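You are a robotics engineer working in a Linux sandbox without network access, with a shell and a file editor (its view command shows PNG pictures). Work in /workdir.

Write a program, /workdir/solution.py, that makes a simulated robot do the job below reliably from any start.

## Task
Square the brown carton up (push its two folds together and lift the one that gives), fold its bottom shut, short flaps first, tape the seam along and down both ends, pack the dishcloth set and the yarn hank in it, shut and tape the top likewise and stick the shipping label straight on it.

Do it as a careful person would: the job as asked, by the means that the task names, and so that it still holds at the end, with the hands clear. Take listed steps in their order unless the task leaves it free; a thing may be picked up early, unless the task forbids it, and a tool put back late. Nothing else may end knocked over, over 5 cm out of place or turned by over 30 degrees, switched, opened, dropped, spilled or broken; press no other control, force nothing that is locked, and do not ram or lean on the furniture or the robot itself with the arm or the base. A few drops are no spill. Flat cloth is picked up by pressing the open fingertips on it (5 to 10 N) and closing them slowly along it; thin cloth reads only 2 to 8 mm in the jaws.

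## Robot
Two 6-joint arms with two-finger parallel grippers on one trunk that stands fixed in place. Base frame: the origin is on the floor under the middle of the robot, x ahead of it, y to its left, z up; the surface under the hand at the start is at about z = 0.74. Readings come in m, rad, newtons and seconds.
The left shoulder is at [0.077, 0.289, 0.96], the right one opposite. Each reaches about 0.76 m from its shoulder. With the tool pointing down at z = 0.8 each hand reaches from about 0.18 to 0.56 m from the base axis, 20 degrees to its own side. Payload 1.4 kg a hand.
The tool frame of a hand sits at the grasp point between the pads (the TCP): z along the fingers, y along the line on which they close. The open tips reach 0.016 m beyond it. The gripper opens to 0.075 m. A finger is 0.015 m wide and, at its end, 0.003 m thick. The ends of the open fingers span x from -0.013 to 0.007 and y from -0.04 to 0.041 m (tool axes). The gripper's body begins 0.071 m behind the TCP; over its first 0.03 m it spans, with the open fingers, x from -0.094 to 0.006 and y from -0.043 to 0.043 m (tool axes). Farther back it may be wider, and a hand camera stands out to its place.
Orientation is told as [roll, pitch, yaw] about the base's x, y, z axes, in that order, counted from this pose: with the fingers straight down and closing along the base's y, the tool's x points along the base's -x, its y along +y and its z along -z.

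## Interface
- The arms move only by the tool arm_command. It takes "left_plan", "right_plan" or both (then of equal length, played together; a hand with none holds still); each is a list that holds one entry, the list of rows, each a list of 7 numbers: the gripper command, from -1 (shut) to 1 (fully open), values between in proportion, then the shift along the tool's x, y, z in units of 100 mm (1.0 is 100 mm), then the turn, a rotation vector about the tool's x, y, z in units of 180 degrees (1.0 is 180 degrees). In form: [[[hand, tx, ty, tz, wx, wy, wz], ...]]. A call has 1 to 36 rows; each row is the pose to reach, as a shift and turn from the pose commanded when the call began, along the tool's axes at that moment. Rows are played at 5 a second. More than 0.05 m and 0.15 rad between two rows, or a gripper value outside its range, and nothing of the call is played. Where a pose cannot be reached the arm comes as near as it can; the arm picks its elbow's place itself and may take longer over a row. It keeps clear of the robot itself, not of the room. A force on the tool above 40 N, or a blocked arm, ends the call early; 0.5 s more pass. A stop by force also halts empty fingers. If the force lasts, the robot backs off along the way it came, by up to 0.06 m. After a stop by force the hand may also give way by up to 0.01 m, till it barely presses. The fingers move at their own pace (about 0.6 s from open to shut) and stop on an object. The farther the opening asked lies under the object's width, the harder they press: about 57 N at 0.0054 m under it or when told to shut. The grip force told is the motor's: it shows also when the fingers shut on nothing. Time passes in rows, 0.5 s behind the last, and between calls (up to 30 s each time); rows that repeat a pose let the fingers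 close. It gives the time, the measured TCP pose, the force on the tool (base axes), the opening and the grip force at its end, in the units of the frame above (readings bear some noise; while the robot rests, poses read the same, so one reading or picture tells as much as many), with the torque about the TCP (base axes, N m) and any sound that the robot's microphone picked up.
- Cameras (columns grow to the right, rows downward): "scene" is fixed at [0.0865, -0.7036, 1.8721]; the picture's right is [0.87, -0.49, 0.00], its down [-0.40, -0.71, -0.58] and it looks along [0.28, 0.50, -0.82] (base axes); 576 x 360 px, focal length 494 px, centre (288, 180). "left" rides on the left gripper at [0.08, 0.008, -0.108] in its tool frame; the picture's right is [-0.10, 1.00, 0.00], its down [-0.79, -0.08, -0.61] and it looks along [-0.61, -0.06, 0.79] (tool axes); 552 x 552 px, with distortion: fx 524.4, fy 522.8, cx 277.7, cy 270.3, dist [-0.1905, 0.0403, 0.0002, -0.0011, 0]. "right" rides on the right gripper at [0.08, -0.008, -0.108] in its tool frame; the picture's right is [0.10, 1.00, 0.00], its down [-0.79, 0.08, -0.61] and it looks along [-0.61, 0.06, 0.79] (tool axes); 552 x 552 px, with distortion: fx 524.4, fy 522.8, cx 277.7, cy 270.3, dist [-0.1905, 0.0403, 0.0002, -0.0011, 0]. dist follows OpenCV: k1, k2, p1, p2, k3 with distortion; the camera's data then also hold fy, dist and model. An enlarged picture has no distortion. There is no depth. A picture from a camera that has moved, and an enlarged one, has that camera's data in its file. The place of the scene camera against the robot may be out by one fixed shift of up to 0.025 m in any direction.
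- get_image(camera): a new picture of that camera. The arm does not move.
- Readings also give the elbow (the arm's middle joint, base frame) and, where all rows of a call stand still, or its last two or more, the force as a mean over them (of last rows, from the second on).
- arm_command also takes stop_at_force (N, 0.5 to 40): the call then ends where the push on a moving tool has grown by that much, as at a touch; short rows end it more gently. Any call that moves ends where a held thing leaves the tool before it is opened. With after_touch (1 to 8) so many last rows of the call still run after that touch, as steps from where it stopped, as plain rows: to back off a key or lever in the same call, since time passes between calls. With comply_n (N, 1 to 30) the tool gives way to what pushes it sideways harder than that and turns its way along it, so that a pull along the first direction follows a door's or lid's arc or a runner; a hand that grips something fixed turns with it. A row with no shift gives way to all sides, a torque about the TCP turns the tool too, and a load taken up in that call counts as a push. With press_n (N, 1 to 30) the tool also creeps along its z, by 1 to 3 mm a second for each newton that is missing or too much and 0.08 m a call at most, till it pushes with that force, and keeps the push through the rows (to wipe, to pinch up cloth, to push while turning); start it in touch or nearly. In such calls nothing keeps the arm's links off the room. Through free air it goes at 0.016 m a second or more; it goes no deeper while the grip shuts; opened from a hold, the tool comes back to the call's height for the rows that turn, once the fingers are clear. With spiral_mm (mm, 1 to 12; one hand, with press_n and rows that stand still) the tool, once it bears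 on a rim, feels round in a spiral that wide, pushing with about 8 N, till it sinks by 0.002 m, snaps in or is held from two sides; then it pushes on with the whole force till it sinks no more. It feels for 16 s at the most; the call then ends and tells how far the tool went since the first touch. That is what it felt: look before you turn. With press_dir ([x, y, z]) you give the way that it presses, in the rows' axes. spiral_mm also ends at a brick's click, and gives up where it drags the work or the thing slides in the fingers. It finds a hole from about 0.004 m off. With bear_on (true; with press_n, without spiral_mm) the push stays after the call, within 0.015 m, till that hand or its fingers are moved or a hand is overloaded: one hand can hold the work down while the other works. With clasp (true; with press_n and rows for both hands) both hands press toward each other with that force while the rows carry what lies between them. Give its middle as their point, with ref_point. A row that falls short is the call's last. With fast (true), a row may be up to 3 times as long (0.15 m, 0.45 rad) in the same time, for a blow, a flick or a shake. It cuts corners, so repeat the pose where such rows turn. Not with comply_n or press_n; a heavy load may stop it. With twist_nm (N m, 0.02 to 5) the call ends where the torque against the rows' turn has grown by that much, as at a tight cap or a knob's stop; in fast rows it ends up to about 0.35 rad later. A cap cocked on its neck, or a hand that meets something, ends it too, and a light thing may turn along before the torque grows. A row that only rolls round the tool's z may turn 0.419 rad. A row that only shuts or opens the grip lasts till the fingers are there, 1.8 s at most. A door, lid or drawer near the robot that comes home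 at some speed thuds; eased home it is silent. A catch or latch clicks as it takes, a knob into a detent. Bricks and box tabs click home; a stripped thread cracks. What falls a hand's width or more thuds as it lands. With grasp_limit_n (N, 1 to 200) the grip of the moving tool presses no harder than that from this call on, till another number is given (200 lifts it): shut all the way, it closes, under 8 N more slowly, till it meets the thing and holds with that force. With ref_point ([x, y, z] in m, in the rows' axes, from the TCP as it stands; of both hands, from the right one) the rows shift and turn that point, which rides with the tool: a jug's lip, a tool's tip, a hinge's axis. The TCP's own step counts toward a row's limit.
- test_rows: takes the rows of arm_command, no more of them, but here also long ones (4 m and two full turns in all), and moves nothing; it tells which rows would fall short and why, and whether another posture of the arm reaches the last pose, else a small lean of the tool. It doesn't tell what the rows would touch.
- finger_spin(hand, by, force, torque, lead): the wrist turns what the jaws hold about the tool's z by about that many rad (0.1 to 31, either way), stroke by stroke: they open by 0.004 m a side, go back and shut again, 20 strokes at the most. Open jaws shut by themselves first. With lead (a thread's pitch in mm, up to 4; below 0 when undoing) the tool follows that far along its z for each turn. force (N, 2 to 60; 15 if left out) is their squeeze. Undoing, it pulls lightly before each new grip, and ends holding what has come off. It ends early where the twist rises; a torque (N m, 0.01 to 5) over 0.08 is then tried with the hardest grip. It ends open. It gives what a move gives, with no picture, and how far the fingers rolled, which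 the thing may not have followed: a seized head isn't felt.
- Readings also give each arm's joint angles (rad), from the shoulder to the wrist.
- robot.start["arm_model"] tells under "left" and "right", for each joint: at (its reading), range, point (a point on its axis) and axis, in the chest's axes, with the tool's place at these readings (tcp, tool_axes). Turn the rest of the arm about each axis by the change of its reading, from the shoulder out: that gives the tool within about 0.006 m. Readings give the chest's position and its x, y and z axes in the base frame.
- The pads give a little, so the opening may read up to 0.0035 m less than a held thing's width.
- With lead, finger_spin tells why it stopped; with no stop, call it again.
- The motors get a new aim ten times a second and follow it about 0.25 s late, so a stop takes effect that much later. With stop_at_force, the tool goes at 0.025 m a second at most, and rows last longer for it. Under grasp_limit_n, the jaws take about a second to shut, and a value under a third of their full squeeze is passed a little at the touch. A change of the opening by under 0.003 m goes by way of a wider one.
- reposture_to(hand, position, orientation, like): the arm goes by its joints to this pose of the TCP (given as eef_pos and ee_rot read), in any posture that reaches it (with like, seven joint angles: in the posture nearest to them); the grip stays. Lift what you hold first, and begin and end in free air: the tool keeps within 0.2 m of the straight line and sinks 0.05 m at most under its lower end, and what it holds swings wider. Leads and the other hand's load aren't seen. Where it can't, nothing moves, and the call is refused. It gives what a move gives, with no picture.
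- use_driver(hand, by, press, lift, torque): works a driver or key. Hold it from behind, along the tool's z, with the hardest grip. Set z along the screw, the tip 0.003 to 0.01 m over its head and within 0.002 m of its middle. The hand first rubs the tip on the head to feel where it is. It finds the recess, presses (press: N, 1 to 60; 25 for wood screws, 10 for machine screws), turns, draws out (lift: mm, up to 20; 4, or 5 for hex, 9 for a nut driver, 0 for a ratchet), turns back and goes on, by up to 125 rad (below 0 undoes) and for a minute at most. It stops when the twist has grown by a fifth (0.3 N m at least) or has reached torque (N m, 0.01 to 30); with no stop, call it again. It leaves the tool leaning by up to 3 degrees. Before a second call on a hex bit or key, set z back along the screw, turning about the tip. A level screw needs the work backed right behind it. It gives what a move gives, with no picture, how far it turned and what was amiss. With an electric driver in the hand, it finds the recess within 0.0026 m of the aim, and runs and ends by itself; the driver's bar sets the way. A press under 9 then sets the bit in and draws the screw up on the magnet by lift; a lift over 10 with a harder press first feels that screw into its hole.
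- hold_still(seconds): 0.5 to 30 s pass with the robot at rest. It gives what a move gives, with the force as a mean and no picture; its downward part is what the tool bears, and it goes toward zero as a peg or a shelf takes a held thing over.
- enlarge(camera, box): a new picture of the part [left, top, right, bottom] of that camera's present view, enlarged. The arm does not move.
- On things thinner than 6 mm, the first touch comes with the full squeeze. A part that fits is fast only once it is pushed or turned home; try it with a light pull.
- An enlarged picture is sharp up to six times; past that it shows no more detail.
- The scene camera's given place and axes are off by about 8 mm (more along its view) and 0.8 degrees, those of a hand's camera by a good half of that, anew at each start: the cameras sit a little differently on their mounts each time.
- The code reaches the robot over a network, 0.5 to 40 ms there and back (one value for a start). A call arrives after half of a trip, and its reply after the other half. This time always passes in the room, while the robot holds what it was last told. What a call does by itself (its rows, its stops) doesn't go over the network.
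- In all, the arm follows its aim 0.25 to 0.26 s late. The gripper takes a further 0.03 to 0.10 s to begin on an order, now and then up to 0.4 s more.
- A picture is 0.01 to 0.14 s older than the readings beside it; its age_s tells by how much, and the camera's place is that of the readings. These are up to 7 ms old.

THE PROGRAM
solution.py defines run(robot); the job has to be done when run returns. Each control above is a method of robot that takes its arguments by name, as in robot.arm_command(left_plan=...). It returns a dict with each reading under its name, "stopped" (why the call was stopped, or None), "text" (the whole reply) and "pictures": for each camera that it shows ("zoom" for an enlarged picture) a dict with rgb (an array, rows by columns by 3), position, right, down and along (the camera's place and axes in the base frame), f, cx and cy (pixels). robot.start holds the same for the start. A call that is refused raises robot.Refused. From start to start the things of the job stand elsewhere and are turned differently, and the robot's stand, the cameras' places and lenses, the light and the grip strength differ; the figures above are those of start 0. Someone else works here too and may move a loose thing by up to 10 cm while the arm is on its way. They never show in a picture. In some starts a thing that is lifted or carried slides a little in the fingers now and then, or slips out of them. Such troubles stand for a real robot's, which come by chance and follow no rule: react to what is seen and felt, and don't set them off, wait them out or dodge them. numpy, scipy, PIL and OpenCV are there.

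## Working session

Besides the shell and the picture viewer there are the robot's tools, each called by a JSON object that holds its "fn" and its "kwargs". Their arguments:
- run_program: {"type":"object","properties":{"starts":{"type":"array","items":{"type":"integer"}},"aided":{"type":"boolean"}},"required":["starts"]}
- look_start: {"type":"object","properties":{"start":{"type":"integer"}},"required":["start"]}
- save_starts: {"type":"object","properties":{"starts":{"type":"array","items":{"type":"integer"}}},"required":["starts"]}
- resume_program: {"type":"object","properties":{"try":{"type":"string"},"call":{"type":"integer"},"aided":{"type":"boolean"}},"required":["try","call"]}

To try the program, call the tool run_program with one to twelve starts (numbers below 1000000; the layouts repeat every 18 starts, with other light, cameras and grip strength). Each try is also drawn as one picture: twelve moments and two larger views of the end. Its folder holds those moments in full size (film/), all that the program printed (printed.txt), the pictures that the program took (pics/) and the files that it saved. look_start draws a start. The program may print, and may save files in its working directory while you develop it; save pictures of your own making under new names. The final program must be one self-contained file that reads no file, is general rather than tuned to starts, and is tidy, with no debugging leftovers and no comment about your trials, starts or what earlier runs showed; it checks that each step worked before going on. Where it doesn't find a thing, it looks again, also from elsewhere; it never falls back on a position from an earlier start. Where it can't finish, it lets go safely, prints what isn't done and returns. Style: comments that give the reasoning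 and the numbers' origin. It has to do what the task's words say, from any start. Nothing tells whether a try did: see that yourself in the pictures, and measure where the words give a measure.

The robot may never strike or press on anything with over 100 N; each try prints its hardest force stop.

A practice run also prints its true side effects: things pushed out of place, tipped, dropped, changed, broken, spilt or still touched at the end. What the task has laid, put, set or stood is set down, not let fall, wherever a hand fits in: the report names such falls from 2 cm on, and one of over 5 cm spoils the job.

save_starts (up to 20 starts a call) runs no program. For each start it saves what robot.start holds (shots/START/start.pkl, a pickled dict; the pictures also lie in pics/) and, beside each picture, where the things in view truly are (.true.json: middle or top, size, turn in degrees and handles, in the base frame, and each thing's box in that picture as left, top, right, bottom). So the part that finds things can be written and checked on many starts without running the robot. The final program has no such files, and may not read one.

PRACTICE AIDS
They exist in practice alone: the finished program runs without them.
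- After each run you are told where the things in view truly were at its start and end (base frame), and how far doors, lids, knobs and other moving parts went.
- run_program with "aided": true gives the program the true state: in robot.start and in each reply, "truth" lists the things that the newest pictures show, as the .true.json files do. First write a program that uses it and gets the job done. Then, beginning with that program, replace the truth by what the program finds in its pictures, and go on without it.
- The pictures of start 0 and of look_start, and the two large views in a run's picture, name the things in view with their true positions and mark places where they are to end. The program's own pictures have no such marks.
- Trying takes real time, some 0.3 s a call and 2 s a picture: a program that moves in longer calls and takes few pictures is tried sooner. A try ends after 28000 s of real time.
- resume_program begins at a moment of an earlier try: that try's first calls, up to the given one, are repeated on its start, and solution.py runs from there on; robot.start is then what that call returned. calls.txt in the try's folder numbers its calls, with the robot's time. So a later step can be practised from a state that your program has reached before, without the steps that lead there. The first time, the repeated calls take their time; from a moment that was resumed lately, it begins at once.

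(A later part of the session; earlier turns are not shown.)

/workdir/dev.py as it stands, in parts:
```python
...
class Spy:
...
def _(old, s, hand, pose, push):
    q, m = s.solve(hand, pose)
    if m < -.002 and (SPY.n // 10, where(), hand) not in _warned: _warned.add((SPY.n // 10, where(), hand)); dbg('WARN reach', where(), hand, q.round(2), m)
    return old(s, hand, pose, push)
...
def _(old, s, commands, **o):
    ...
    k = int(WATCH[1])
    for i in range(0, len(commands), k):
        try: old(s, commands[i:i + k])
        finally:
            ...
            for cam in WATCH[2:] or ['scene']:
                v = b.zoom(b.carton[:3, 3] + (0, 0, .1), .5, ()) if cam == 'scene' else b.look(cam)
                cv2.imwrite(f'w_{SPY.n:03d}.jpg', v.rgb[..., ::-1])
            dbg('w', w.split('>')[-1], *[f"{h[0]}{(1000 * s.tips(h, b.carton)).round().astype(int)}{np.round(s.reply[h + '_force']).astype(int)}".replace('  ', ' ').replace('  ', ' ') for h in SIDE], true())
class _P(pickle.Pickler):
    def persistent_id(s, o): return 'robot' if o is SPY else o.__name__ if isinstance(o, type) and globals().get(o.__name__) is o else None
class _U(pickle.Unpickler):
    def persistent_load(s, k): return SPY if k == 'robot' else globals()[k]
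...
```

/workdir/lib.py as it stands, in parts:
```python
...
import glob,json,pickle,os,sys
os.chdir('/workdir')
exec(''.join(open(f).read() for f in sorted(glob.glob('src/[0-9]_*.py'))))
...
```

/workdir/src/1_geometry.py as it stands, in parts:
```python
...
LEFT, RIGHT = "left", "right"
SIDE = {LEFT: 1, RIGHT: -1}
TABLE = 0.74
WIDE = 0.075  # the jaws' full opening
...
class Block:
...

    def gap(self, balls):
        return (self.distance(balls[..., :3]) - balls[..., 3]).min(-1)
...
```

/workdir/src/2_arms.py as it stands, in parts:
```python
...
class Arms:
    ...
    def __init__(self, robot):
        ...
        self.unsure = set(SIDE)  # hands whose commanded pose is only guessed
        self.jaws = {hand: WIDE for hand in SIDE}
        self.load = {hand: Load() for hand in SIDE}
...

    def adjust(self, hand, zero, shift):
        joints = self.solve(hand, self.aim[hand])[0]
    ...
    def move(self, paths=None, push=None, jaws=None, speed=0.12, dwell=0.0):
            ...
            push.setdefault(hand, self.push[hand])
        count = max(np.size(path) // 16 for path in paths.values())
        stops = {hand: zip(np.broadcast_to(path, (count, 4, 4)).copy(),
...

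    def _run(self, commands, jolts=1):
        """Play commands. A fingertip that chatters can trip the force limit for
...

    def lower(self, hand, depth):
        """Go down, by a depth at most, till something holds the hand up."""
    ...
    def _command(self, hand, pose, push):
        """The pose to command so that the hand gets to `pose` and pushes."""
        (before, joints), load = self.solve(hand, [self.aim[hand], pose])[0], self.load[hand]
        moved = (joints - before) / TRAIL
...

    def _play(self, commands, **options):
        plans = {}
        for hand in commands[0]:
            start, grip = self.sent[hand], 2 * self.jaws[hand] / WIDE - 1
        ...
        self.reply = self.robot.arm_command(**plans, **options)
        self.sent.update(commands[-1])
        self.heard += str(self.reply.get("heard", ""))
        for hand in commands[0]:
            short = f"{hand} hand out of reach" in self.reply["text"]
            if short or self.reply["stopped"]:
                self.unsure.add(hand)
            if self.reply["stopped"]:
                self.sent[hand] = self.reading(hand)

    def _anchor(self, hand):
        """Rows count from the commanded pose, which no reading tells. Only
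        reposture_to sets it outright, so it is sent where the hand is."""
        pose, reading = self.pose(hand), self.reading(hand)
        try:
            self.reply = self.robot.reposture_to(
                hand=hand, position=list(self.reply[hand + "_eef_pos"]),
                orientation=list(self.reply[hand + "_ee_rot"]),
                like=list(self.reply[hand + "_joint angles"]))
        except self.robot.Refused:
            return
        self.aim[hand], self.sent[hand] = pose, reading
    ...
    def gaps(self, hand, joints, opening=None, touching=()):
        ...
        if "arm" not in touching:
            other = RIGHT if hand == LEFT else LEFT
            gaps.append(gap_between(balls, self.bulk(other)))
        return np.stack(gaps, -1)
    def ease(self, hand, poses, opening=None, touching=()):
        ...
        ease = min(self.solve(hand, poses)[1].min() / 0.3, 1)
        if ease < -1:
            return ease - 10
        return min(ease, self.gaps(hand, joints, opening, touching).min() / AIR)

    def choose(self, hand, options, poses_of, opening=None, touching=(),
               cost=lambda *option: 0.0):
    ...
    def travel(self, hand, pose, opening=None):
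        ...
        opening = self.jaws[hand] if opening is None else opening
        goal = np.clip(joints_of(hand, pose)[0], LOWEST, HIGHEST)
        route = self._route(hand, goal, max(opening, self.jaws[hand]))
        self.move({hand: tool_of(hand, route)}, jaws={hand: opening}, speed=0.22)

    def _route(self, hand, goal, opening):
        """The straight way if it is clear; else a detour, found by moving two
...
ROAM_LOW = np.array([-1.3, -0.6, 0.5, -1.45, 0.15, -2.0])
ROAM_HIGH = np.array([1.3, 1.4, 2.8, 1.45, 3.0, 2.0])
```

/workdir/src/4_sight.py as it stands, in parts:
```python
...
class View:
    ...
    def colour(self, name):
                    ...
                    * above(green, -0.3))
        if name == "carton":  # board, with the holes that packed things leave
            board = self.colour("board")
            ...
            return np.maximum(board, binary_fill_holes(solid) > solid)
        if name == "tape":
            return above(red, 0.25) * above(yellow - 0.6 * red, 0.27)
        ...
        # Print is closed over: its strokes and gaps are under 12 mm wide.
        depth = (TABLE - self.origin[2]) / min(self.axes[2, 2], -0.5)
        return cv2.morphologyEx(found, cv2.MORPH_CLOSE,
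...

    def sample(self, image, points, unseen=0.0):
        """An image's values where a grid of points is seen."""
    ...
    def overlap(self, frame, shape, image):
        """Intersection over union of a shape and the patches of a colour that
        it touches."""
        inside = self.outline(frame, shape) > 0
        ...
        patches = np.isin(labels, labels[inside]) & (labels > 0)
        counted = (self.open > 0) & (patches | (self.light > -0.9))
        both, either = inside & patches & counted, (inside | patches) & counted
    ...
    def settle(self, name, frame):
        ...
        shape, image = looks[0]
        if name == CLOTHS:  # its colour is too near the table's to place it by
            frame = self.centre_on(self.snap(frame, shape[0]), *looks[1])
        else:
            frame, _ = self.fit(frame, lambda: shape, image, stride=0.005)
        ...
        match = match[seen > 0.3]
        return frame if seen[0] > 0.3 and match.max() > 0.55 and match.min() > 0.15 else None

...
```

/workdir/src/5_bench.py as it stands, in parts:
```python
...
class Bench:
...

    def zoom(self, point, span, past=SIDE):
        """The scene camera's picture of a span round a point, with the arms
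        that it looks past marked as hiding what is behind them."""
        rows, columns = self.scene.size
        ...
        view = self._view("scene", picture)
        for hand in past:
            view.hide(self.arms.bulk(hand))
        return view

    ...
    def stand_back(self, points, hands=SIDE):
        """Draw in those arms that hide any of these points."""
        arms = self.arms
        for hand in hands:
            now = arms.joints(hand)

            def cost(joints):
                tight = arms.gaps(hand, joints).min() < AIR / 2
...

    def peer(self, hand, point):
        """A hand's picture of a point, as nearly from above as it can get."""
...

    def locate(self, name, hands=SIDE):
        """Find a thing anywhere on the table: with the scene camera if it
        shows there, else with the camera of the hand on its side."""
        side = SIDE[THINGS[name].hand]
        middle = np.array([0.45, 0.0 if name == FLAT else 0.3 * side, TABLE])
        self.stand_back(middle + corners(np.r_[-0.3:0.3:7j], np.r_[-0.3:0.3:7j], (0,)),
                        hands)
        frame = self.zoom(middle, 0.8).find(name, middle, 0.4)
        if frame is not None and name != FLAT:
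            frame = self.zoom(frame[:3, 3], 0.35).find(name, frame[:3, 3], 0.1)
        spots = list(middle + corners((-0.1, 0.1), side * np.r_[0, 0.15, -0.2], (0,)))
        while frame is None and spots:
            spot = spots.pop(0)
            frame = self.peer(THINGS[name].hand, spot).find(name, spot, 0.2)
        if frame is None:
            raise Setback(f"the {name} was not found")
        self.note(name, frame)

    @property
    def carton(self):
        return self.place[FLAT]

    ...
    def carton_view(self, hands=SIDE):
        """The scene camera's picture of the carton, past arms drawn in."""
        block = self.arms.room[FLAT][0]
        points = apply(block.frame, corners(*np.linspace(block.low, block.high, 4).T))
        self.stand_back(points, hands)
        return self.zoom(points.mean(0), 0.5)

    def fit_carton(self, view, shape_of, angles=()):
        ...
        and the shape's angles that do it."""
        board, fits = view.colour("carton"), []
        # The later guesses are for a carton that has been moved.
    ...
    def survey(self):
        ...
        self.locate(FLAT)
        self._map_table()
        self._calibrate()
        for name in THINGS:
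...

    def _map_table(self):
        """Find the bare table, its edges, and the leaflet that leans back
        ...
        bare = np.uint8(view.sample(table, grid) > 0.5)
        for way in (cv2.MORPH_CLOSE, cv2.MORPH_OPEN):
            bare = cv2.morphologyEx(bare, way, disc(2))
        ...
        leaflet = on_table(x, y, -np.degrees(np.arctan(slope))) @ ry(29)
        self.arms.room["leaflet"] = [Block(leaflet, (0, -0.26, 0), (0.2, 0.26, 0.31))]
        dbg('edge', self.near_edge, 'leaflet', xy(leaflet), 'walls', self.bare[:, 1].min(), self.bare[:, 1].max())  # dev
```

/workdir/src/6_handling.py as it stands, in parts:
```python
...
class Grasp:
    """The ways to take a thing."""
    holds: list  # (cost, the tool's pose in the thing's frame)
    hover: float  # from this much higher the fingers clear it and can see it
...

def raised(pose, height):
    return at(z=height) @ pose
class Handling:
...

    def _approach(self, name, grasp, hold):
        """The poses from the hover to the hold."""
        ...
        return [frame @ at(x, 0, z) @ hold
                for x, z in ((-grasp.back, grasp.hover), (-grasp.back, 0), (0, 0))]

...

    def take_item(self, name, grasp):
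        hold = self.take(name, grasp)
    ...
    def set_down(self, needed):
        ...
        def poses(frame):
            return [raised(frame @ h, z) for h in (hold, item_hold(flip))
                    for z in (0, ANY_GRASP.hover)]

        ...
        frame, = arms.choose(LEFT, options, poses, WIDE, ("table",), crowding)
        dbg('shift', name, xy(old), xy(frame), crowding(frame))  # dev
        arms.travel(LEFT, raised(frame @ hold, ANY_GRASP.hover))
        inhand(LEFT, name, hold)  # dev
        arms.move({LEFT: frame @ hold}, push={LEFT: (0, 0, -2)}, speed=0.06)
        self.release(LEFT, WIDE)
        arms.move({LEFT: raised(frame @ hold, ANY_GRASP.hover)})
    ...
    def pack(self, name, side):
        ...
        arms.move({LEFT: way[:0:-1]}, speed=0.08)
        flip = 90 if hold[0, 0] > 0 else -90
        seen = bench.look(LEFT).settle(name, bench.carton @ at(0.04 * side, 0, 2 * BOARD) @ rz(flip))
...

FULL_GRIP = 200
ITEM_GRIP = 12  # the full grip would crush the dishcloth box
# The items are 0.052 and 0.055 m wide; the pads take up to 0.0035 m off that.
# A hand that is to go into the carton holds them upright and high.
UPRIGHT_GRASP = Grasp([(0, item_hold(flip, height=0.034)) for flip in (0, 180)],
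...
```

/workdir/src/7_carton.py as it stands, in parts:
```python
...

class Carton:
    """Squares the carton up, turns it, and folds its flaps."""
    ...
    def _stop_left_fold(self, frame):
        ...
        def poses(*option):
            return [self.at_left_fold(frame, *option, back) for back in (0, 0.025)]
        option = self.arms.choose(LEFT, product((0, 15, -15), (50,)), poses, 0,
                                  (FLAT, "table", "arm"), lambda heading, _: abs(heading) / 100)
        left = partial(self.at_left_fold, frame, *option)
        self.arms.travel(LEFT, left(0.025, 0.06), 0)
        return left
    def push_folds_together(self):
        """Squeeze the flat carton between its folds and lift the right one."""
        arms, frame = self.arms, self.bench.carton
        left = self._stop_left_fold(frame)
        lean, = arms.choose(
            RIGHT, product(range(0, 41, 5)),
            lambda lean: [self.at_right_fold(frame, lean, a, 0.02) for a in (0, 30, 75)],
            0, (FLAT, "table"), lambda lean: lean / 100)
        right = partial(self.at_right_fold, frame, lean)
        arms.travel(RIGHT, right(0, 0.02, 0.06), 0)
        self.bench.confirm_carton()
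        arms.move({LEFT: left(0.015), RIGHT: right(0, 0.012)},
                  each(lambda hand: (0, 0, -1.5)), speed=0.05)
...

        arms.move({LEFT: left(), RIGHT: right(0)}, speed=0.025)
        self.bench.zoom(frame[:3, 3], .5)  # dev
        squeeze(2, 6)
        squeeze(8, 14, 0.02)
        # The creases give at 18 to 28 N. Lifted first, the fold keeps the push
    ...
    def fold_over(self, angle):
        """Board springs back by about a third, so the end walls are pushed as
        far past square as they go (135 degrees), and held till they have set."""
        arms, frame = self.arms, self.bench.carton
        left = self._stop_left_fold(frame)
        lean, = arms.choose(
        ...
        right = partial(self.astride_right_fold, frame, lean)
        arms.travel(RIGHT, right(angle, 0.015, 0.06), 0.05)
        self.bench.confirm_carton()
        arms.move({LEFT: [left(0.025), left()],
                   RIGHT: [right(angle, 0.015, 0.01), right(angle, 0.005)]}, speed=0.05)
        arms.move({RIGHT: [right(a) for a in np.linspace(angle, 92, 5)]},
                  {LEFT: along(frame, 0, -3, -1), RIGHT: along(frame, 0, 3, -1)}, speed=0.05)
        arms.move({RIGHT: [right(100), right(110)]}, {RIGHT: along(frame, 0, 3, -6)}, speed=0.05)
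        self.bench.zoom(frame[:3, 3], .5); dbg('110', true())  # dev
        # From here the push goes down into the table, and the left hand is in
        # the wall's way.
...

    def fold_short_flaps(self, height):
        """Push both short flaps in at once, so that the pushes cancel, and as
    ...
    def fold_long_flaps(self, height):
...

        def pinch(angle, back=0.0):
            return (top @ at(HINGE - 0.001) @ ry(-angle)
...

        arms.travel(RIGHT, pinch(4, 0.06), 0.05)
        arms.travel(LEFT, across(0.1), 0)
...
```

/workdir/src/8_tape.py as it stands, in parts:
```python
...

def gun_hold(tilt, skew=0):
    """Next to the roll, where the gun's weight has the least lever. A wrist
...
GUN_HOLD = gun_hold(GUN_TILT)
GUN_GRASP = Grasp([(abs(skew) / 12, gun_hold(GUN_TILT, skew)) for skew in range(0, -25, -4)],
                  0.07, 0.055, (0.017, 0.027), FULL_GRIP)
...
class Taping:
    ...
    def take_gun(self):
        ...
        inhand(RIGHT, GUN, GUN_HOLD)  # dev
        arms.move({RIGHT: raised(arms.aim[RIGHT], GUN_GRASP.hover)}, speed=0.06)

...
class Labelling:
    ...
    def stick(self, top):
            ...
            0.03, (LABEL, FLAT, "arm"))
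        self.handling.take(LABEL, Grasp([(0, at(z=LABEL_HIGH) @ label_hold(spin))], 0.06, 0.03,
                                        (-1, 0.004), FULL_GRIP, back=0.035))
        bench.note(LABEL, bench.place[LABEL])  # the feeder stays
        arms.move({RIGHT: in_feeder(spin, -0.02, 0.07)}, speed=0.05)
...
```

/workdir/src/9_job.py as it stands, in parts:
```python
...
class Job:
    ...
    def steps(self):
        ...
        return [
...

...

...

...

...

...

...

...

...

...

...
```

```bash
cd /workdir && grep -h '_touch' runs/062_start[28]/out.txt | grep -v '!!' | cut -c1-130; cat > /tmp/e.py <<'EOF'
from ed import *
# ---------------- arms
sub(1,'SIDE = {LEFT: 1, RIGHT: -1}\n','SIDE, OTHER = {LEFT: 1, RIGHT: -1}, {LEFT: RIGHT, RIGHT: LEFT}\n')
sub(2,'''        self.jaws = {hand: WIDE''','''        self.idle = set(SIDE)  # hands that may be sent out of the other's way
        self.jaws = {hand: WIDE''')
sub(2,'''        count = max(np.size(path)''','''        self.idle -= set(paths)
        count = max(np.size(path)''')
cut(2,'    def _run(self, commands','    def lower(','''    def _run(self, commands, jolts=1, cuts=6):
        """Play commands. A call also ends at a row that the robot cuts short to
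        keep clear of itself, and when a chattering fingertip trips the force
        limit for an instant; a few times, the rest is played all the same."""
        rows = [{hand: self.sent[hand] for hand in commands[0]}]
        for goal in commands:
            last = rows[-1]
            steps = 1 + int(max(
                max(apart(last[h], goal[h]) / ROW_SHIFT,
                    length(turn_between(last[h], goal[h])) / ROW_TURN) for h in goal))
            rows += [{h: blend(last[h], goal[h], (i + 1) / steps) for h in goal}
                     for i in range(steps)]
        played = self._play(rows[1:1 + ROWS_PER_CALL])
        stopped, rest = self.reply["stopped"], rows[1 + played:]
        if stopped and jolts and "force" in stopped:
            self._run(rows[played:], jolts - 1, cuts)
        elif stopped or rest and not cuts:
            for hand in rows[0]:
                self.aim[hand], self.push[hand] = self.pose(hand), np.zeros(3)
            raise Setback(stopped or "the robot is in its own way")
        elif rest:
            self._run(rest, jolts, cuts - (played < ROWS_PER_CALL))

''')
cut(2,'        self.sent.update(commands[-1])','    def _anchor','''        self.heard += str(self.reply.get("heard", ""))
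        text = self.reply["text"]
        ended = re.search(r"stopped in row (\\d+)|as the arm can: row (\\d+)", text)
        played = min(int(ended[ended.lastindex]), len(commands)) if ended else len(commands)
        for hand, last in commands[played - 1].items():
            before = commands[played - 2][hand] if played > 1 else self.sent[hand]
            short = re.search(hand + r" hand out of reach.*short by (\\S+) m and (\\S+) rad", text)
            if self.reply["stopped"]:
                last = self.reading(hand)
            elif short:
                step = apart(before, last) + 0.2 * length(turn_between(before, last))
                missing = float(short[1]) + 0.2 * float(short[2])
                last = blend(last, before, missing / max(step, missing, 1e-6))
            if short or self.reply["stopped"]:
                self.unsure.add(hand)
            self.sent[hand] = last
        return played

''')
sub(2,'''    def _play(self, commands, **options):
''','''    def _play(self, commands, **options):
        """One call of arm_command; returns the number of rows that it began."""
''')
sub(2,'''        (before, joints), load = self.solve(''','''        pose = self.nearest(hand, pose)
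        (before, joints), load = self.solve(''')
sub(2,'''    def adjust(self''','''    def nearest(self, hand, pose):
        """A pose within the joints' ranges. Where need be, it keeps the fingers'
        place and gives up some of their direction."""
        low = LOWEST + np.maximum(self.zero[hand], 0) + 0.02
        high = HIGHEST + np.minimum(self.zero[hand], 0) - 0.02
        for _ in range(8):
            joints, spare = self.solve(hand, pose)
            if spare > 0.015:
                break
            near = tool_of(hand, np.clip(joints, low, high))
            pose = at(*(pose - near)[:3, 3]) @ near
        return pose

    def adjust(self''')
sub(2,'''            other = RIGHT if hand == LEFT else LEFT
            gaps.append(gap_between(balls, self.bulk(other)))''','''            gaps.append(gap_between(balls, self.bulk(OTHER[hand])))''')
sub(2,'''        if ease < -1:
            return ease - 10
''','''        if ease < -1:
            return ease - 10
        if OTHER[hand] in self.idle:
            touching = (*touching, "arm")
''')
sub(2,'''        goal = np.clip(joints_of(hand, pose)[0], LOWEST, HIGHEST)
''','''        goal, other = joints_of(hand, self.nearest(hand, pose))[0], OTHER[hand]
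        if other in self.idle:
            balls = self.bulk(hand, goal)
            self.park(other, lambda bulk: 10 * max(0.1 - gap_between(balls, bulk), 0))
''')
sub(2,'''    def _route(self''','''    def park(self, hand, nuisance):
        """Leave an arm idle, and draw it in if its bulk is then less of a nuisance."""
        now = self.joints(hand)

        def cost(joints):
            tight = self.gaps(hand, joints).min() < AIR / 2
            return nuisance(self.bulk(hand, joints)) + tight + 0.005 * length(joints - now)

        best = min([now] + [np.array([swing, *bent, np.pi / 2, now[5]])
                            for swing in np.arange(-1.2, 0.7, 0.3) for bent in DRAWN_IN], key=cost)
        idle, self.idle = self.idle | {hand}, set()
        if best is not now:
            self.travel(hand, tool_of(hand, best))
        self.idle = idle

    def _route(self''')
sub(2,'''ROAM_HIGH = np.array([1.3, 1.4, 2.8, 1.45, 3.0, 2.0])
''','''ROAM_HIGH = np.array([1.3, 1.4, 2.8, 1.45, 3.0, 2.0])
DRAWN_IN = (0.0, 1.5, 1.3), (-0.45, 1.8, 1.4), (-0.45, 1.2, 1.3)  # shoulder, elbow, wrist
''')
sub('dev.py','''    for i in range(0, len(commands), k):
        try: old(s, commands[i:i + k])''','''    for i in range(0, len(commands), k):
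        try: played = old(s, commands[i:i + k])''')
sub('dev.py','''for h in SIDE], true())
class _P''','''for h in SIDE], true())
        if s.reply['stopped'] or played < k: return i + played
    return len(commands)
class _P''')
sub('dev.py','if m < -.002 and','if m < -.03 and')
# ---------------- bench
cut(5,'        arms = self.arms\n        for hand in hands:\n            now','    def peer','''        for hand in hands:
            self.arms.park(hand, partial(self.hidden, points=points))

''')
sub(5,'''    def zoom(self, point, span, past=SIDE):
        """The scene camera's picture of a span round a point, with the arms
        that it looks past marked as hiding what is behind them."""''','''    def zoom(self, point, span):
        """The scene camera's picture of a span round a point, with the robot
        marked as hiding what is behind it."""''')
sub('dev.py',', .5, ())',', .5)')
sub(5,'''        for hand in past:
            view.hide(self.arms.bulk(hand))
''','''        beam = self.arms.room["robot"][0].points(2)
        view.open -= view.outline(at(), [np.maximum(beam, (-1, -1, TABLE))])
        for hand in SIDE:
            view.hide(self.arms.bulk(hand))
''')
sub(1,'''    def gap(self, balls):''','''    def points(self, count):
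        """A grid through it, with so many points along each edge."""
        return apply(self.frame, corners(*np.linspace(self.low, self.high, count).T))

    def gap(self, balls):''')
cut(5,'    def locate(self','    @property','''    def locate(self, name, hands=SIDE):
        """Find a thing anywhere on the table: with the scene camera if it
        shows there, else with the camera of the hand on its side."""
        side = SIDE[THINGS[name].hand]
        middle = np.array([0.45, 0.0 if name == FLAT else 0.3 * side, TABLE])
        self.stand_back(Block(at(*middle), (-0.3, -0.3, 0), (0.3, 0.3, 0.05)).points(7), hands)
        frame = self.zoom(middle, 0.8).find(name, middle, 0.4)
        if frame is not None and name != FLAT:
            self.stand_back(Block(frame, (-0.12, -0.12, 0), (0.12, 0.12, 0.05)).points(5), hands)
            frame = self.zoom(frame[:3, 3], 0.35).find(name, frame[:3, 3], 0.1)
        spots = list(middle + corners((-0.1, 0.1), side * np.r_[0, 0.15, -0.2], (0,)))
        if name in self.place:
            spots.insert(0, self.place[name][:3, 3])
        while frame is None and spots:
            spot = spots.pop(0)
            frame = self.peer(THINGS[name].hand, spot).find(name, spot, 0.2)
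        if frame is None:
            raise Setback(f"the {name} was not found")
        self.note(name, frame)

''')
sub(5,'''        block = self.arms.room[FLAT][0]
        points = apply(block.frame, corners(*np.linspace(block.low, block.high, 4).T))
        self.stand_back(points, hands)
        return self.zoom(points.mean(0), 0.5)
''','''        points = self.arms.room[FLAT][0].points(4)
        self.stand_back(points, hands)
        view = self.zoom(points.mean(0), 0.5)
        # What shows inside of it may be table or packed things: that is left out.
        solid = cv2.morphologyEx(np.uint8(view.colour("board") > 0.5), cv2.MORPH_CLOSE, disc(3))
        view.open[binary_fill_holes(solid) > solid] = 0
        return view
''')
sub(5,'view.colour("carton")','view.colour("board")',2)
cut(4,'        if name == "carton":','        if name == "tape"','''        if name == "ink":  # darker than all round it, in strokes under 4 mm wide
            found = above(self.closed(light, 0.004) - light, 0.16, 0.05)
            return self.closed(found, 0.012)
''')
cut(4,'        depth = (TABLE - self.origin[2])','    def sample(','''        return self.closed(found, 0.012)

    def closed(self, image, width):
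        """An image with its dips filled that are under a width, on the table."""
        depth = (TABLE - self.origin[2]) / min(self.axes[2, 2], -0.5)
        radius = np.clip(width / 2 * self.focal / depth, 3, 14)
        return cv2.morphologyEx(np.float32(image), cv2.MORPH_CLOSE, disc(radius))

''')
sub(4,'''        """Intersection over union of a shape and the patches of a colour that
        it touches."""''','''        """Intersection over union of a shape and the patches of a colour that
        it touches, as far as 0.03 m round it."""''')
sub(4,'''        counted = (self.open > 0) & (patches''','''        near = cv2.distanceTransform(np.uint8(~inside), cv2.DIST_L2, 3) < 0.03 * self.scale(frame[:3, 3])
        counted = near & (self.open > 0) & (patches''')
sub(4,'''        if name == CLOTHS:  # its colour is too near the table's to place it by
            frame = self.centre_on(self.snap(frame, shape[0]), *looks[1])''','''        if name == CLOTHS:  # its colour is too near the table's to place it by
            frame = self.centre_on(self.snap(frame, shape[0]), *looks[1])
            del looks[0]''')
sub(4,'''        return frame if seen[0] > 0.3 and match.max() > 0.55 and match.min() > 0.15 else None''','''        return frame if match.max(initial=0) > 0.5 and match.min() > 0.2 else None''')
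sub(3,'''(-0.014, 0.014), (0.05,))])]),''','''(-0.014, 0.014), (0.05,))]),
         ("ink", [corners((-0.088, -0.004), (-0.014, 0.014), (0.05,))])]),''')
sub(5,'''        self._map_table()
        del self.arms''','''        # The scene camera may not see the left end, where the items are set aside.
        self._map_table(self.peer(LEFT, np.array([0.42, 0.45, TABLE])))
        del self.arms''')
cut(5,'    def _map_table(self):','        for way in (cv2.MORPH_CLOSE','''    def _map_table(self, *views):
        """Find the bare table, its edges, and the leaflet that leans back
        from behind the carton, with a pattern card to its left."""
        self.stand_back(corners(np.r_[0.15:0.75:7j], np.r_[-0.5:0.6:12j], (TABLE,)))
        self.scene = self.look("scene")
        xs, ys = np.arange(0.1, 1.0, 0.01), np.arange(-0.9, 0.9, 0.01)
        grid = corners(xs, ys, (TABLE,)).reshape(len(xs), len(ys), 3)
        bare = np.zeros(grid.shape[:2], np.uint8)
        for view in (self.scene, *views):
            table = view.colour("table")
            for name, frame in self.place.items():
                boxes = [corners(*zip(np.subtract(low, 0.012), np.add(high, 0.012)))
                         for low, high in THINGS[name].blocks]
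                table = np.maximum(table, view.outline(frame, boxes))
            bare |= view.sample(table, grid) > 0.5
            snap('table', view)  # dev
''')
sub(5,'''        self.arms.room["leaflet"] = [Block(leaflet, (0, -0.26, 0), (0.2, 0.26, 0.31))]''','''        self.arms.room["leaflet"] = [
            Block(leaflet, (0, -0.26, 0), (0.2, 0.26, 0.31)),
            Block(on_table(x + 0.02, y) @ ry(15), (0, 0.26, 0), (0.2, 0.62, 0.3))]''')
# ---------------- handling
cut(6,'    holds: list','def raised','''    ways: list  # (cost, the tool's poses in its frame, from the hover to the hold)
    opening: float
    width: tuple  # what the jaws may read when they have it
    force: float


HOVER = 0.07  # from this much higher the fingers clear a thing and can see it


def item_way(flip=0, tilt=0, roll=0):
    """Along the fingers toward an item's middle, and just short of it."""
    line = rz(flip) @ at(z=0.026) @ rx(roll) @ ry(tilt)
    return [line @ at(z=z) @ DOWN for z in (HOVER, 0.008)]


''')
cut(6,'    def _approach','    def take_item','''    def _best_way(self, name, grasp):
        return self.arms.choose(
            THINGS[name].hand, grasp.ways, lambda _, way: self.bench.place[name] @ way,
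            grasp.opening, (name, "table"), lambda cost, _: cost)[1]

    def within_reach(self, name, grasp):
        poses = self.bench.place[name] @ self._best_way(name, grasp)
        return self.arms.solve(THINGS[name].hand, poses)[1].min() > 0.04

    def line_up(self, name, grasp):
        """Hover over a thing till the hand's camera sees it where the hand
        expects it, since it may have been moved meanwhile. Returns the way."""
        arms, bench, thing = self.arms, self.bench, THINGS[name]
        for _ in range(5):
            frame, way = bench.place[name], self._best_way(name, grasp)
            arms.travel(thing.hand, frame @ way[0], grasp.opening)
            seen = bench.look(thing.hand).settle(name, frame)
            if seen is None:
                bench.locate(name, [thing.hand])
                continue
            bench.note(name, seen)
            if apart(seen, frame) < 0.02 and abs(yaw_of(inverse(frame) @ seen)) < 8:
                return way
        raise Setback(f"the hand did not get over the {name}")

    def take(self, name, grasp):
        """Shut the fingers on a thing; returns the tool's pose in its frame."""
        arms, hand = self.arms, THINGS[name].hand
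        for _ in range(3):
            way = self.line_up(name, grasp)
            poses = self.bench.place[name] @ way
            arms.move({hand: poses}, speed=0.05, dwell=0.2)
            dbg('reach', name, (arms.pose(hand) - poses[-1])[:3, 3])  # dev
            if apart(arms.pose(hand), poses[-1]) < 0.012:
                arms.shut(hand, grasp.force)
                dbg('take', name, arms.opening(hand), xy(self.bench.place[name]), true(name))  # dev
                if grasp.width[0] < arms.opening(hand) < grasp.width[1]:
                    del arms.room[name]
                    return way[-1]
                arms.move(jaws={hand: grasp.opening}, dwell=0.4)
            arms.move({hand: poses[::-1]})
        raise Setback(f"the fingers did not get hold of the {name}")

''')
sub(6,'grasp.hover','HOVER');sub(6,'ANY_GRASP.hover','HOVER',9);sub(8,'GUN_GRASP.hover','HOVER',9)
sub(6,'item_hold(flip))','item_way(flip)[-1])')
cut(6,'        flip = 90 if hold[0, 0] > 0','FULL_GRIP =','''        view, lying = bench.look(LEFT), bench.carton @ at(0.04 * side, 0, 0.055)
        _, share = view.judge(lying, [corners((-0.02, 0.02), (-0.08, 0.08), (0,))], view.colour("board"))
        dbg('packed', share); snap('packed', view)  # dev
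        arms.move({LEFT: way[0]})
        if share > 0.55:
            raise Setback(f"the {name} does not lie in the carton")


''')
cut(6,'# A hand that is to go into',None,'''# A hand that is to go into the carton has to hold them upright.
UPRIGHT_GRASP = Grasp([(0, item_way(flip)) for flip in (0, 180)], WIDE, (0.03, 0.062), ITEM_GRIP)
ANY_GRASP = Grasp([(abs(tilt) / 40 + abs(roll) / 11, item_way(flip, tilt, roll))
                   for flip, tilt, roll in product((0, 180), (0, -15, -30), range(-24, 25, 6))],
                  WIDE, (0.03, 0.066), ITEM_GRIP)


''')
cut(8,'GUN_GRASP = ','GUN_LOAD','''GUN_GRASP = Grasp([(-skew / 12, [raised(gun_hold(skew), z) for z in (HOVER, 0)])
                   for skew in range(0, -25, -4)], 0.055, (0.017, 0.027), FULL_GRIP)
''')
cut(8,'def gun_hold','GUN_GRASP =','''def gun_hold(skew=0):
    """Next to the roll, where the gun's weight has the least lever, and tilted
    so that the wrist stays above the robot's beam while taping. A wrist that
    cannot turn far enough takes it askew; the jaws then set it straight."""
    return tool_at(0.036, 0, 0.021, spin=180 + skew) @ ry(13)


GUN_HOLD = gun_hold()
''')
cut(8,'        self.handling.take(LABEL','        bench.note(LABEL','''        way = [at(x, 0, LABEL_HIGH + z) @ label_hold(spin)
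               for x, z in ((-0.035, 0.06), (-0.035, 0), (0, 0))]
        self.handling.take(LABEL, Grasp([(0, way)], 0.03, (-1, 0.004), FULL_GRIP))
''')
# ---------------- carton
sub(7,'''            return [self.at_left_fold(frame, *option, back) for back in (0, 0.025)]
''','''            return [self.at_left_fold(frame, *option, back) for back in (0, 0.01)]
''')
sub(7,'left(0.025, 0.06), 0)','left(0, 0.06), 0)')
sub(7,'''        """Squeeze the flat carton between its folds and lift the right one."""
        arms, frame = self.arms, self.bench.carton
''','''        """Squeeze the flat carton between its folds and lift the right one."""
        arms, frame = self.arms, self.bench.carton @ at(y=BESIDE)
''')
sub(7,'''(135 degrees), and held till they have set."""
        arms, frame = self.arms, self.bench.carton
''','''(135 degrees), and held till they have set."""
        arms, frame = self.arms, self.bench.carton @ at(y=BESIDE)
''')
sub(7,'''class Carton:''','''# Fingers are set down this far beside a fold. The left ones stay there, since
# they chatter when they slide; the right ones push the carton against them.
BESIDE = 0.014


class Carton:''')
sub(7,'frame, lean, a, 0.02) for a in (0, 30, 75)]','frame, lean, a, 2 * BESIDE) for a in (0, 30, 75)]')
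sub(7,'right(0, 0.02, 0.06), 0)','right(0, 2 * BESIDE, 0.06), 0)')
sub(7,'{LEFT: left(0.015), RIGHT: right(0, 0.012)}','{LEFT: left(), RIGHT: right(0, 2 * BESIDE)}')
sub(7,'''frame))  # dev

        def squeeze(angle''','''frame))  # dev
        if any(arms.tips(hand, frame)[2] > 0.009 for hand in SIDE):
            raise Setback("the fingers did not get down beside the folds")

        def squeeze(angle''')
sub(7,'''        arms.move({LEFT: left(), RIGHT: right(0)}, speed=0.025)
        self.bench.zoom(frame[:3, 3], .5)  # dev
        squeeze(2, 6)
''','''        arms.move({RIGHT: right(0)}, {RIGHT: (0, 0, -0.5)}, speed=0.025)
        squeeze(2, 6)
        if length(arms.tips(LEFT) - arms.tips(RIGHT)) < LONG + BROAD - 0.015:
            raise Setback("a finger rode over its fold")
''')
sub(7,'right(angle, 0.015, 0.06), 0.05)','right(angle, 2 * BESIDE, 0.06), 0.05)')
sub(7,'''        arms.move({LEFT: [left(0.025), left()],
                   RIGHT: [right(angle, 0.015, 0.01), right(angle, 0.005)]}, speed=0.05)
''','''        arms.move({LEFT: left(), RIGHT: right(angle, 2 * BESIDE, 0.01)}, {LEFT: (0, 0, -1.5)},
                  speed=0.05)
        arms.move({RIGHT: [right(angle, BESIDE + 0.005), right(angle)]}, speed=0.04)
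''')
sub(7,"        self.bench.zoom(frame[:3, 3], .5); dbg('110', true())  # dev\n","")
cut(7,'        def pinch(angle','        arms.travel(RIGHT, pinch(4','''        def pinching(slant, angle, back=0.0):
            return (top @ at(HINGE - 0.001) @ ry(-angle)
                    @ from_end(RIGHT, 0.001, 0.08 + back, 0.048, slant))

        def pushing(turn, angle, rise=0.0):
            """One left finger is outside the near flap, the other one over it."""
            x, _, z = apply(ry(angle), (0, 0, 0.058 - 0.01 * angle / 90))
            lean = np.interp(angle, (0, 65), (15, 0))
            return (near_hinge @ at(x, 0, z + rise) @ rz(turn)  # spares the wrist
                    @ from_end(LEFT, 0, 0, 0, 18, lean) @ at(y=-opening / 2))

        def easiest(hand, pose_of, usual):
            value, = arms.choose(hand, product(usual + np.r_[-12:13:4]),
                                 lambda value: [pose_of(value, a) for a in (0, 30, 50, 75)],
                                 opening, (FLAT, "arm"), lambda value: abs(value - usual) / 40)
            return partial(pose_of, value)

        pinch, behind = easiest(RIGHT, pinching, 57), easiest(LEFT, pushing, -12)
''')
# ---------------- job
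sub(9,'''        self.open_spot = on_table(self.spot[0, 3] - 0.02, max(self.spot[1, 3], 0.05))''','''        x, y = max(self.spot[0, 3] - 0.02, 0.395), max(self.spot[1, 3], 0.05)
        self.open_spot = on_table(x, y, 70 * y)  # this turn spares both wrists alike''')
cut(9,'    def make_room(self):','    def lay_ready','''    def plan(self):
        self.bench.survey()
        self._choose_spot()
        self._choose_flat_spot()
        dbg('spots', xy(self.spot), xy(self.open_spot), xy(self.flat_spot))  # dev

    def make_room(self, flat_spot):
        """Move the items out of the way of the carton and the left hand."""
        self.needed = [Block(self.spot, (-0.14, -0.14, 0), (0.14, 0.14, 0.1)),
                       Block(self.open_spot, (-TUBE, -END, 0), (TUBE, 0.16, 0.1)),
                       Block(flat_spot, (-TUBE, FOLD, 0), (TUBE, 0.19, 0.1)),
                       Block(flat_spot, (-0.02, 0, 0), (0.1, 0.28, 0.1))]
        for name in (CLOTHS, YARN, CLOTHS):  # the first may have waited for the second's place
            points = self.arms.room[name][0].points(7)
            if min(block.distance(points).min() for block in self.needed) < 0.005:
                self.handling.take_item(name, ANY_GRASP)
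                self.handling.set_down(self.needed)

''')
sub(9,'''            ("finding the things", self.bench.survey),
            ("making room", self.make_room),
''','''            ("finding the things", self.plan),
            ("laying the flat carton ready", self.lay_ready),
''')
sub(9,'''    def lay_ready(self):
''','''    def lay_ready(self):
        self.make_room(self.flat_spot)
''')
cut(9,'    def square_up(self):','    def fold_short_flaps','''    def square_up(self):
        for _ in range(6):
            if self.wall_angle < 6:
                self.lay_ready()
            self.make_room(self.bench.carton)
            if self.wall_angle < 20:
                self.carton.push_folds_together()
            else:
                self.carton.fold_over(self.wall_angle)
            self.wall_angle, = self.bench.see_carton(tube, (30 if self.wall_angle < 20 else 88,))
            if 78 < self.wall_angle < 102:
                return
        raise Setback("the carton did not stay square")

    def tumble(self, height, new_height, shape):
        self.carton.carry(self.open_spot, height, new_height)
        self.bench.note_carton(self.open_spot, shape)
        self.bench.see_carton()

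    def bring(self, goal, height):
        """Carry the standing carton to a frame, unless it is there."""
        for _ in range(3):
            off = inverse(goal) @ self.bench.carton
            if apart(off, at()) < 0.018 and abs(yaw_of(off)) < 5:
                break
            self.carton.carry(goal, height - 0.04)
            self.bench.note_carton(goal, self.bench.shape)
            self.bench.see_carton()

    def turn(self, height, yaw):
        self.bring(self.spot @ rz(yaw), height)

''')
sub(9,'''        self.carton.fold_short_flaps(height)
''','''        self.bring(self.open_spot, height)
        self.carton.fold_short_flaps(height)
''')
sub(9,'''        self.carton.fold_long_flaps(height)
''','''        self.bring(self.open_spot, height)
        self.carton.fold_long_flaps(height)
''')
sub(9,'''        self.handling.pack(name, side)
''','''        self.bring(self.open_spot, TOP_UP)
        self.handling.pack(name, side)
''')
EOF
PYTHONPATH=. python3 /tmp/e.py; python3 build.py; cat > /tmp/t5.py <<'EOF'
import sys;sys.path.insert(0,'/workdir')
from lib import *
seen=set()
for f in sorted(sum([glob.glob(g) for g in sys.argv[1:]],[])):
    try: v=pview(f)
    except Exception as e: continue
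    t=v.d['truth'].get('dishcloth set')
    if not t: continue
    fr=on_table(*t['centre'][:2],t['yaw']+180);k=(f.split('/')[1],v.size[0],round(v.scale(fr[:3,3])/100))
    if k in seen: continue
    seen.add(k)
    a=v.settle(CLOTHS,fr@at(.012,.008)@rz(4)) if v.scale(fr[:3,3])>2000 else v.find(CLOTHS,*((fr[:3,3],.1) if v.scale(fr[:3,3])>700 else (np.array([.45,.3,.74]),.4)))
    e=lambda a: None if a is None else (1000*(inverse(fr)@a)[:2,3]).round().tolist()+[round(yaw_of(inverse(fr)@a))]
    print(f[5:24],v.size[0],round(v.scale(fr[:3,3])),e(a),*[np.round(v.judge(fr if a is None else a,s,v.colour(c)),2) for c,s in THINGS[CLOTHS].looks])
EOF
python3 /tmp/t5.py 'runs/0[56]*/dbg_*find_dish.pkl'
```

```text
[41] WARN choose _touch:1193 l [-0.08, 5.0] spare 0.66 gap -0.015 not yet seen 0.1s
[79] WARN choose _touch:1193 r [-0.08, 5.0] spare 0.41 gap -0.015 not yet seen 0.1s
[79] WARN route attempt:1929>survey:1161>_calibrate:1223>_touch:1195>travel:525 right arm -0.0101 ends -0.0101 37 0.013
[40] WARN choose _touch:1193 l [-0.08, 5.0] spare 0.04 gap -0.015 not yet seen 0.1s
[40] WARN route attempt:1929>survey:1161>_calibrate:1223>_touch:1195>travel:525 left arm -0.0052 ends -0.0052 55 7.0678
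[77] WARN choose _touch:1193 r [-0.2, 5.0] spare 0.67 gap -0.015 not yet seen 0.1s
UNKNOWN lastindex _play 479
050_start0/dbg_088_ 360 473 [-7.0, 2.0, 0] [1.   0.89] [1.   0.62] [1.   0.36]
050_start0/dbg_089_ 360 1023 [-2.0, 3.0, 0] [1.   0.91] [1.  0.9] [1.   0.52]
050_start0/dbg_101_ 552 2550 [-4.0, -4.0, 0] [0.75 0.88] [1.  0.8] [0.5  0.47]
050_start13/dbg_092 360 431 None [1.   0.83] [1.  0.4] [1.   0.36]
050_start13/dbg_093 360 1024 [-4.0, 2.0, -1] [1.   0.88] [1.   0.87] [1.   0.28]
050_start13/dbg_105 552 2514 [-3.0, 1.0, 0] [0.75 0.86] [1.   0.79] [0.5  0.44]
059_start0/dbg_309_ 552 2586 [2.0, 5.0, 0] [0.75 0.32] [1.   0.83] [0.5  0.44]
059_start0/dbg_311_ 360 453 [-7.0, 3.0, -1] [1.   0.86] [1.   0.64] [1.   0.46]
059_start0/dbg_312_ 360 1030 [-3.0, 3.0, 0] [1.   0.98] [1.   0.88] [1.  0.5]
060_start0/dbg_309_ 552 2578 [2.0, 5.0, 0] [0.75 0.34] [1.   0.81] [0.5  0.43]
062_start1/dbg_089_ 360 430 [-9.0, -8.0, 0] [0.94 0.87] [1.   0.55] [1.   0.44]
062_start1/dbg_090_ 360 1011 [-3.0, -9.0, 0] [1.  0.9] [1.   0.79] [1.   0.42]
062_start1/dbg_102_ 552 2454 None [0.75 0.57] [1.   0.73] [0.5  0.32]
062_start2/dbg_092_ 360 452 [-1.0, 6.0, 1] [0.69 0.9 ] [0.59 0.61] [1.   0.44]
062_start2/dbg_093_ 360 1047 [-1.0, 3.0, -1] [0.62 0.98] [0.5  0.93] [1.   0.83]
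062_start2/dbg_103_ 552 2022 None [1.   0.29] [1.   0.12] [1.   0.32]
062_start2/dbg_105_ 360 437 None [0.5  0.75] [0. 0.] [0.88 0.25]
062_start2/dbg_108_ 552 1559 None [1.  0.1] [1. 0.] [1.   0.22]
062_start2/dbg_111_ 552 1409 [15.0, -6.0, -1] [1.   0.94] [1.   0.89] [1.  0.4]
062_start2/dbg_113_ 552 2658 [14.0, -4.0, -1] [0.75 0.85] [1.  0.8] [0.5  0.46]
062_start3/dbg_094_ 360 462 None [1.   0.82] [1.   0.48] [1.   0.25]
062_start3/dbg_095_ 360 1029 [6.0, 5.0, 0] [1.   0.86] [1.   0.78] [1.   0.35]
062_start3/dbg_106_ 552 2490 [12.0, 7.0, 0] [0.75 0.65] [0.5  0.67] [1.   0.46]
062_start4/dbg_094_ 360 461 [-7.0, -1.0, 0] [1.   0.89] [1.   0.64] [1.  0.3]
062_start4/dbg_095_ 360 1027 [-4.0, -1.0, 0] [1.   0.89] [1.   0.84] [1.   0.42]
062_start5/dbg_089_ 360 423 None [0. 0.] [0. 0.] [0. 0.]
062_start5/dbg_091_ 552 1584 None [0.25 0.66] [0. 0.] [0.25 0.5 ]
062_start5/dbg_093_ 552 1285 [-11.0, 3.0, -1] [1.   0.72] [1.   0.74] [1.   0.37]
062_start6/dbg_091_ 360 469 [-6.0, 3.0, 0] [1.  0.9] [1.   0.73] [1.   0.41]
062_start6/dbg_092_ 360 1017 [-5.0, 2.0, 1] [1.   0.91] [1.  0.9] [1.   0.55]
062_start6/dbg_104_ 552 2514 [13.0, -4.0, 0] [0.75 0.82] [0.5  0.67] [1.   0.41]
062_start6/dbg_335_ 552 1843 None [0.75 0.57] [0.5 0.4] [1.   0.39]
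062_start6/dbg_344_ 552 2858 None [0. 0.] [0. 0.] [0. 0.]
062_start6/dbg_347_ 360 1070 None [1.  0.3] [1.   0.82] [1.   0.08]
062_start6/dbg_349_ 552 1373 None [0.25 0.  ] [0.38 0.  ] [0. 0.]
062_start6/dbg_351_ 552 1608 None [0. 0.] [0. 0.] [0. 0.]
062_start6/dbg_353_ 552 1215 None [1. 0.] [1. 0.] [1. 0.]
062_start6/dbg_355_ 552 3423 None [0. 0.] [0. 0.] [0. 0.]
062_start6/dbg_367_ 552 1692 None [0. 0.] [0. 0.] [0. 0.]
062_start6/dbg_369_ 552 2623 None [0. 0.] [0. 0.] [0. 0.]
062_start6/dbg_378_ 552 3246 None [0. 0.] [0. 0.] [0. 0.]
062_start6/dbg_392_ 552 2663 None [0. 0.] [0. 0.] [0. 0.]
062_start7/dbg_092_ 360 465 None [0.38 0.46] [0.56 0.29] [0. 0.]
062_start7/dbg_093_ 360 980 None [0.38 0.62] [0.56 0.83] [0. 0.]
062_start7/dbg_103_ 552 2173 [-17.0, 6.0, -2] [1.   0.89] [1.  0.8] [1.  0.5]
062_start7/dbg_107_ 552 2136 [-16.0, 5.0, -1] [1.   0.82] [1.   0.81] [1.   0.49]
062_start8/dbg_091_ 360 485 None [1.   0.04] [1. 0.] [1. 0.]
062_start8/dbg_092_ 360 1025 [81.0, -49.0, -1] [1.   0.79] [1.   0.74] [1.  0.5]
062_start8/dbg_104_ 552 2818 None [0.5  0.06] [1. 0.] [0.25 0.  ]
```

```bash
cd /workdir && ls && wc -l src/*.py dev.py build.py && ls runs | tail -20
```

```text
build.py
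dev.py
dry.py
dry2.py
dry_patch.py
ed.py
exp
feat.py
last.sh
lib.py
mont.py
ortho.py
pics
pr.sh
runs
scan
shots
solution.py
spare.py
src
src_ok0
start0
v
w.sh
xb.py
   270 src/1_geometry.py
   349 src/2_arms.py
   101 src/3_things.py
   258 src/4_sight.py
   345 src/5_bench.py
   165 src/6_handling.py
   304 src/7_carton.py
   162 src/8_tape.py
   205 src/9_job.py
   192 src/x0.py
   137 dev.py
    25 build.py
  2513 total
050_start13
051_start13
052_start0
053_start0
054_start0
055_start0
056_start0
057_start0
058_start0
059_start0
060_start0
061_start0
062_start1
062_start2
062_start3
062_start4
062_start5
062_start6
062_start7
062_start8
```

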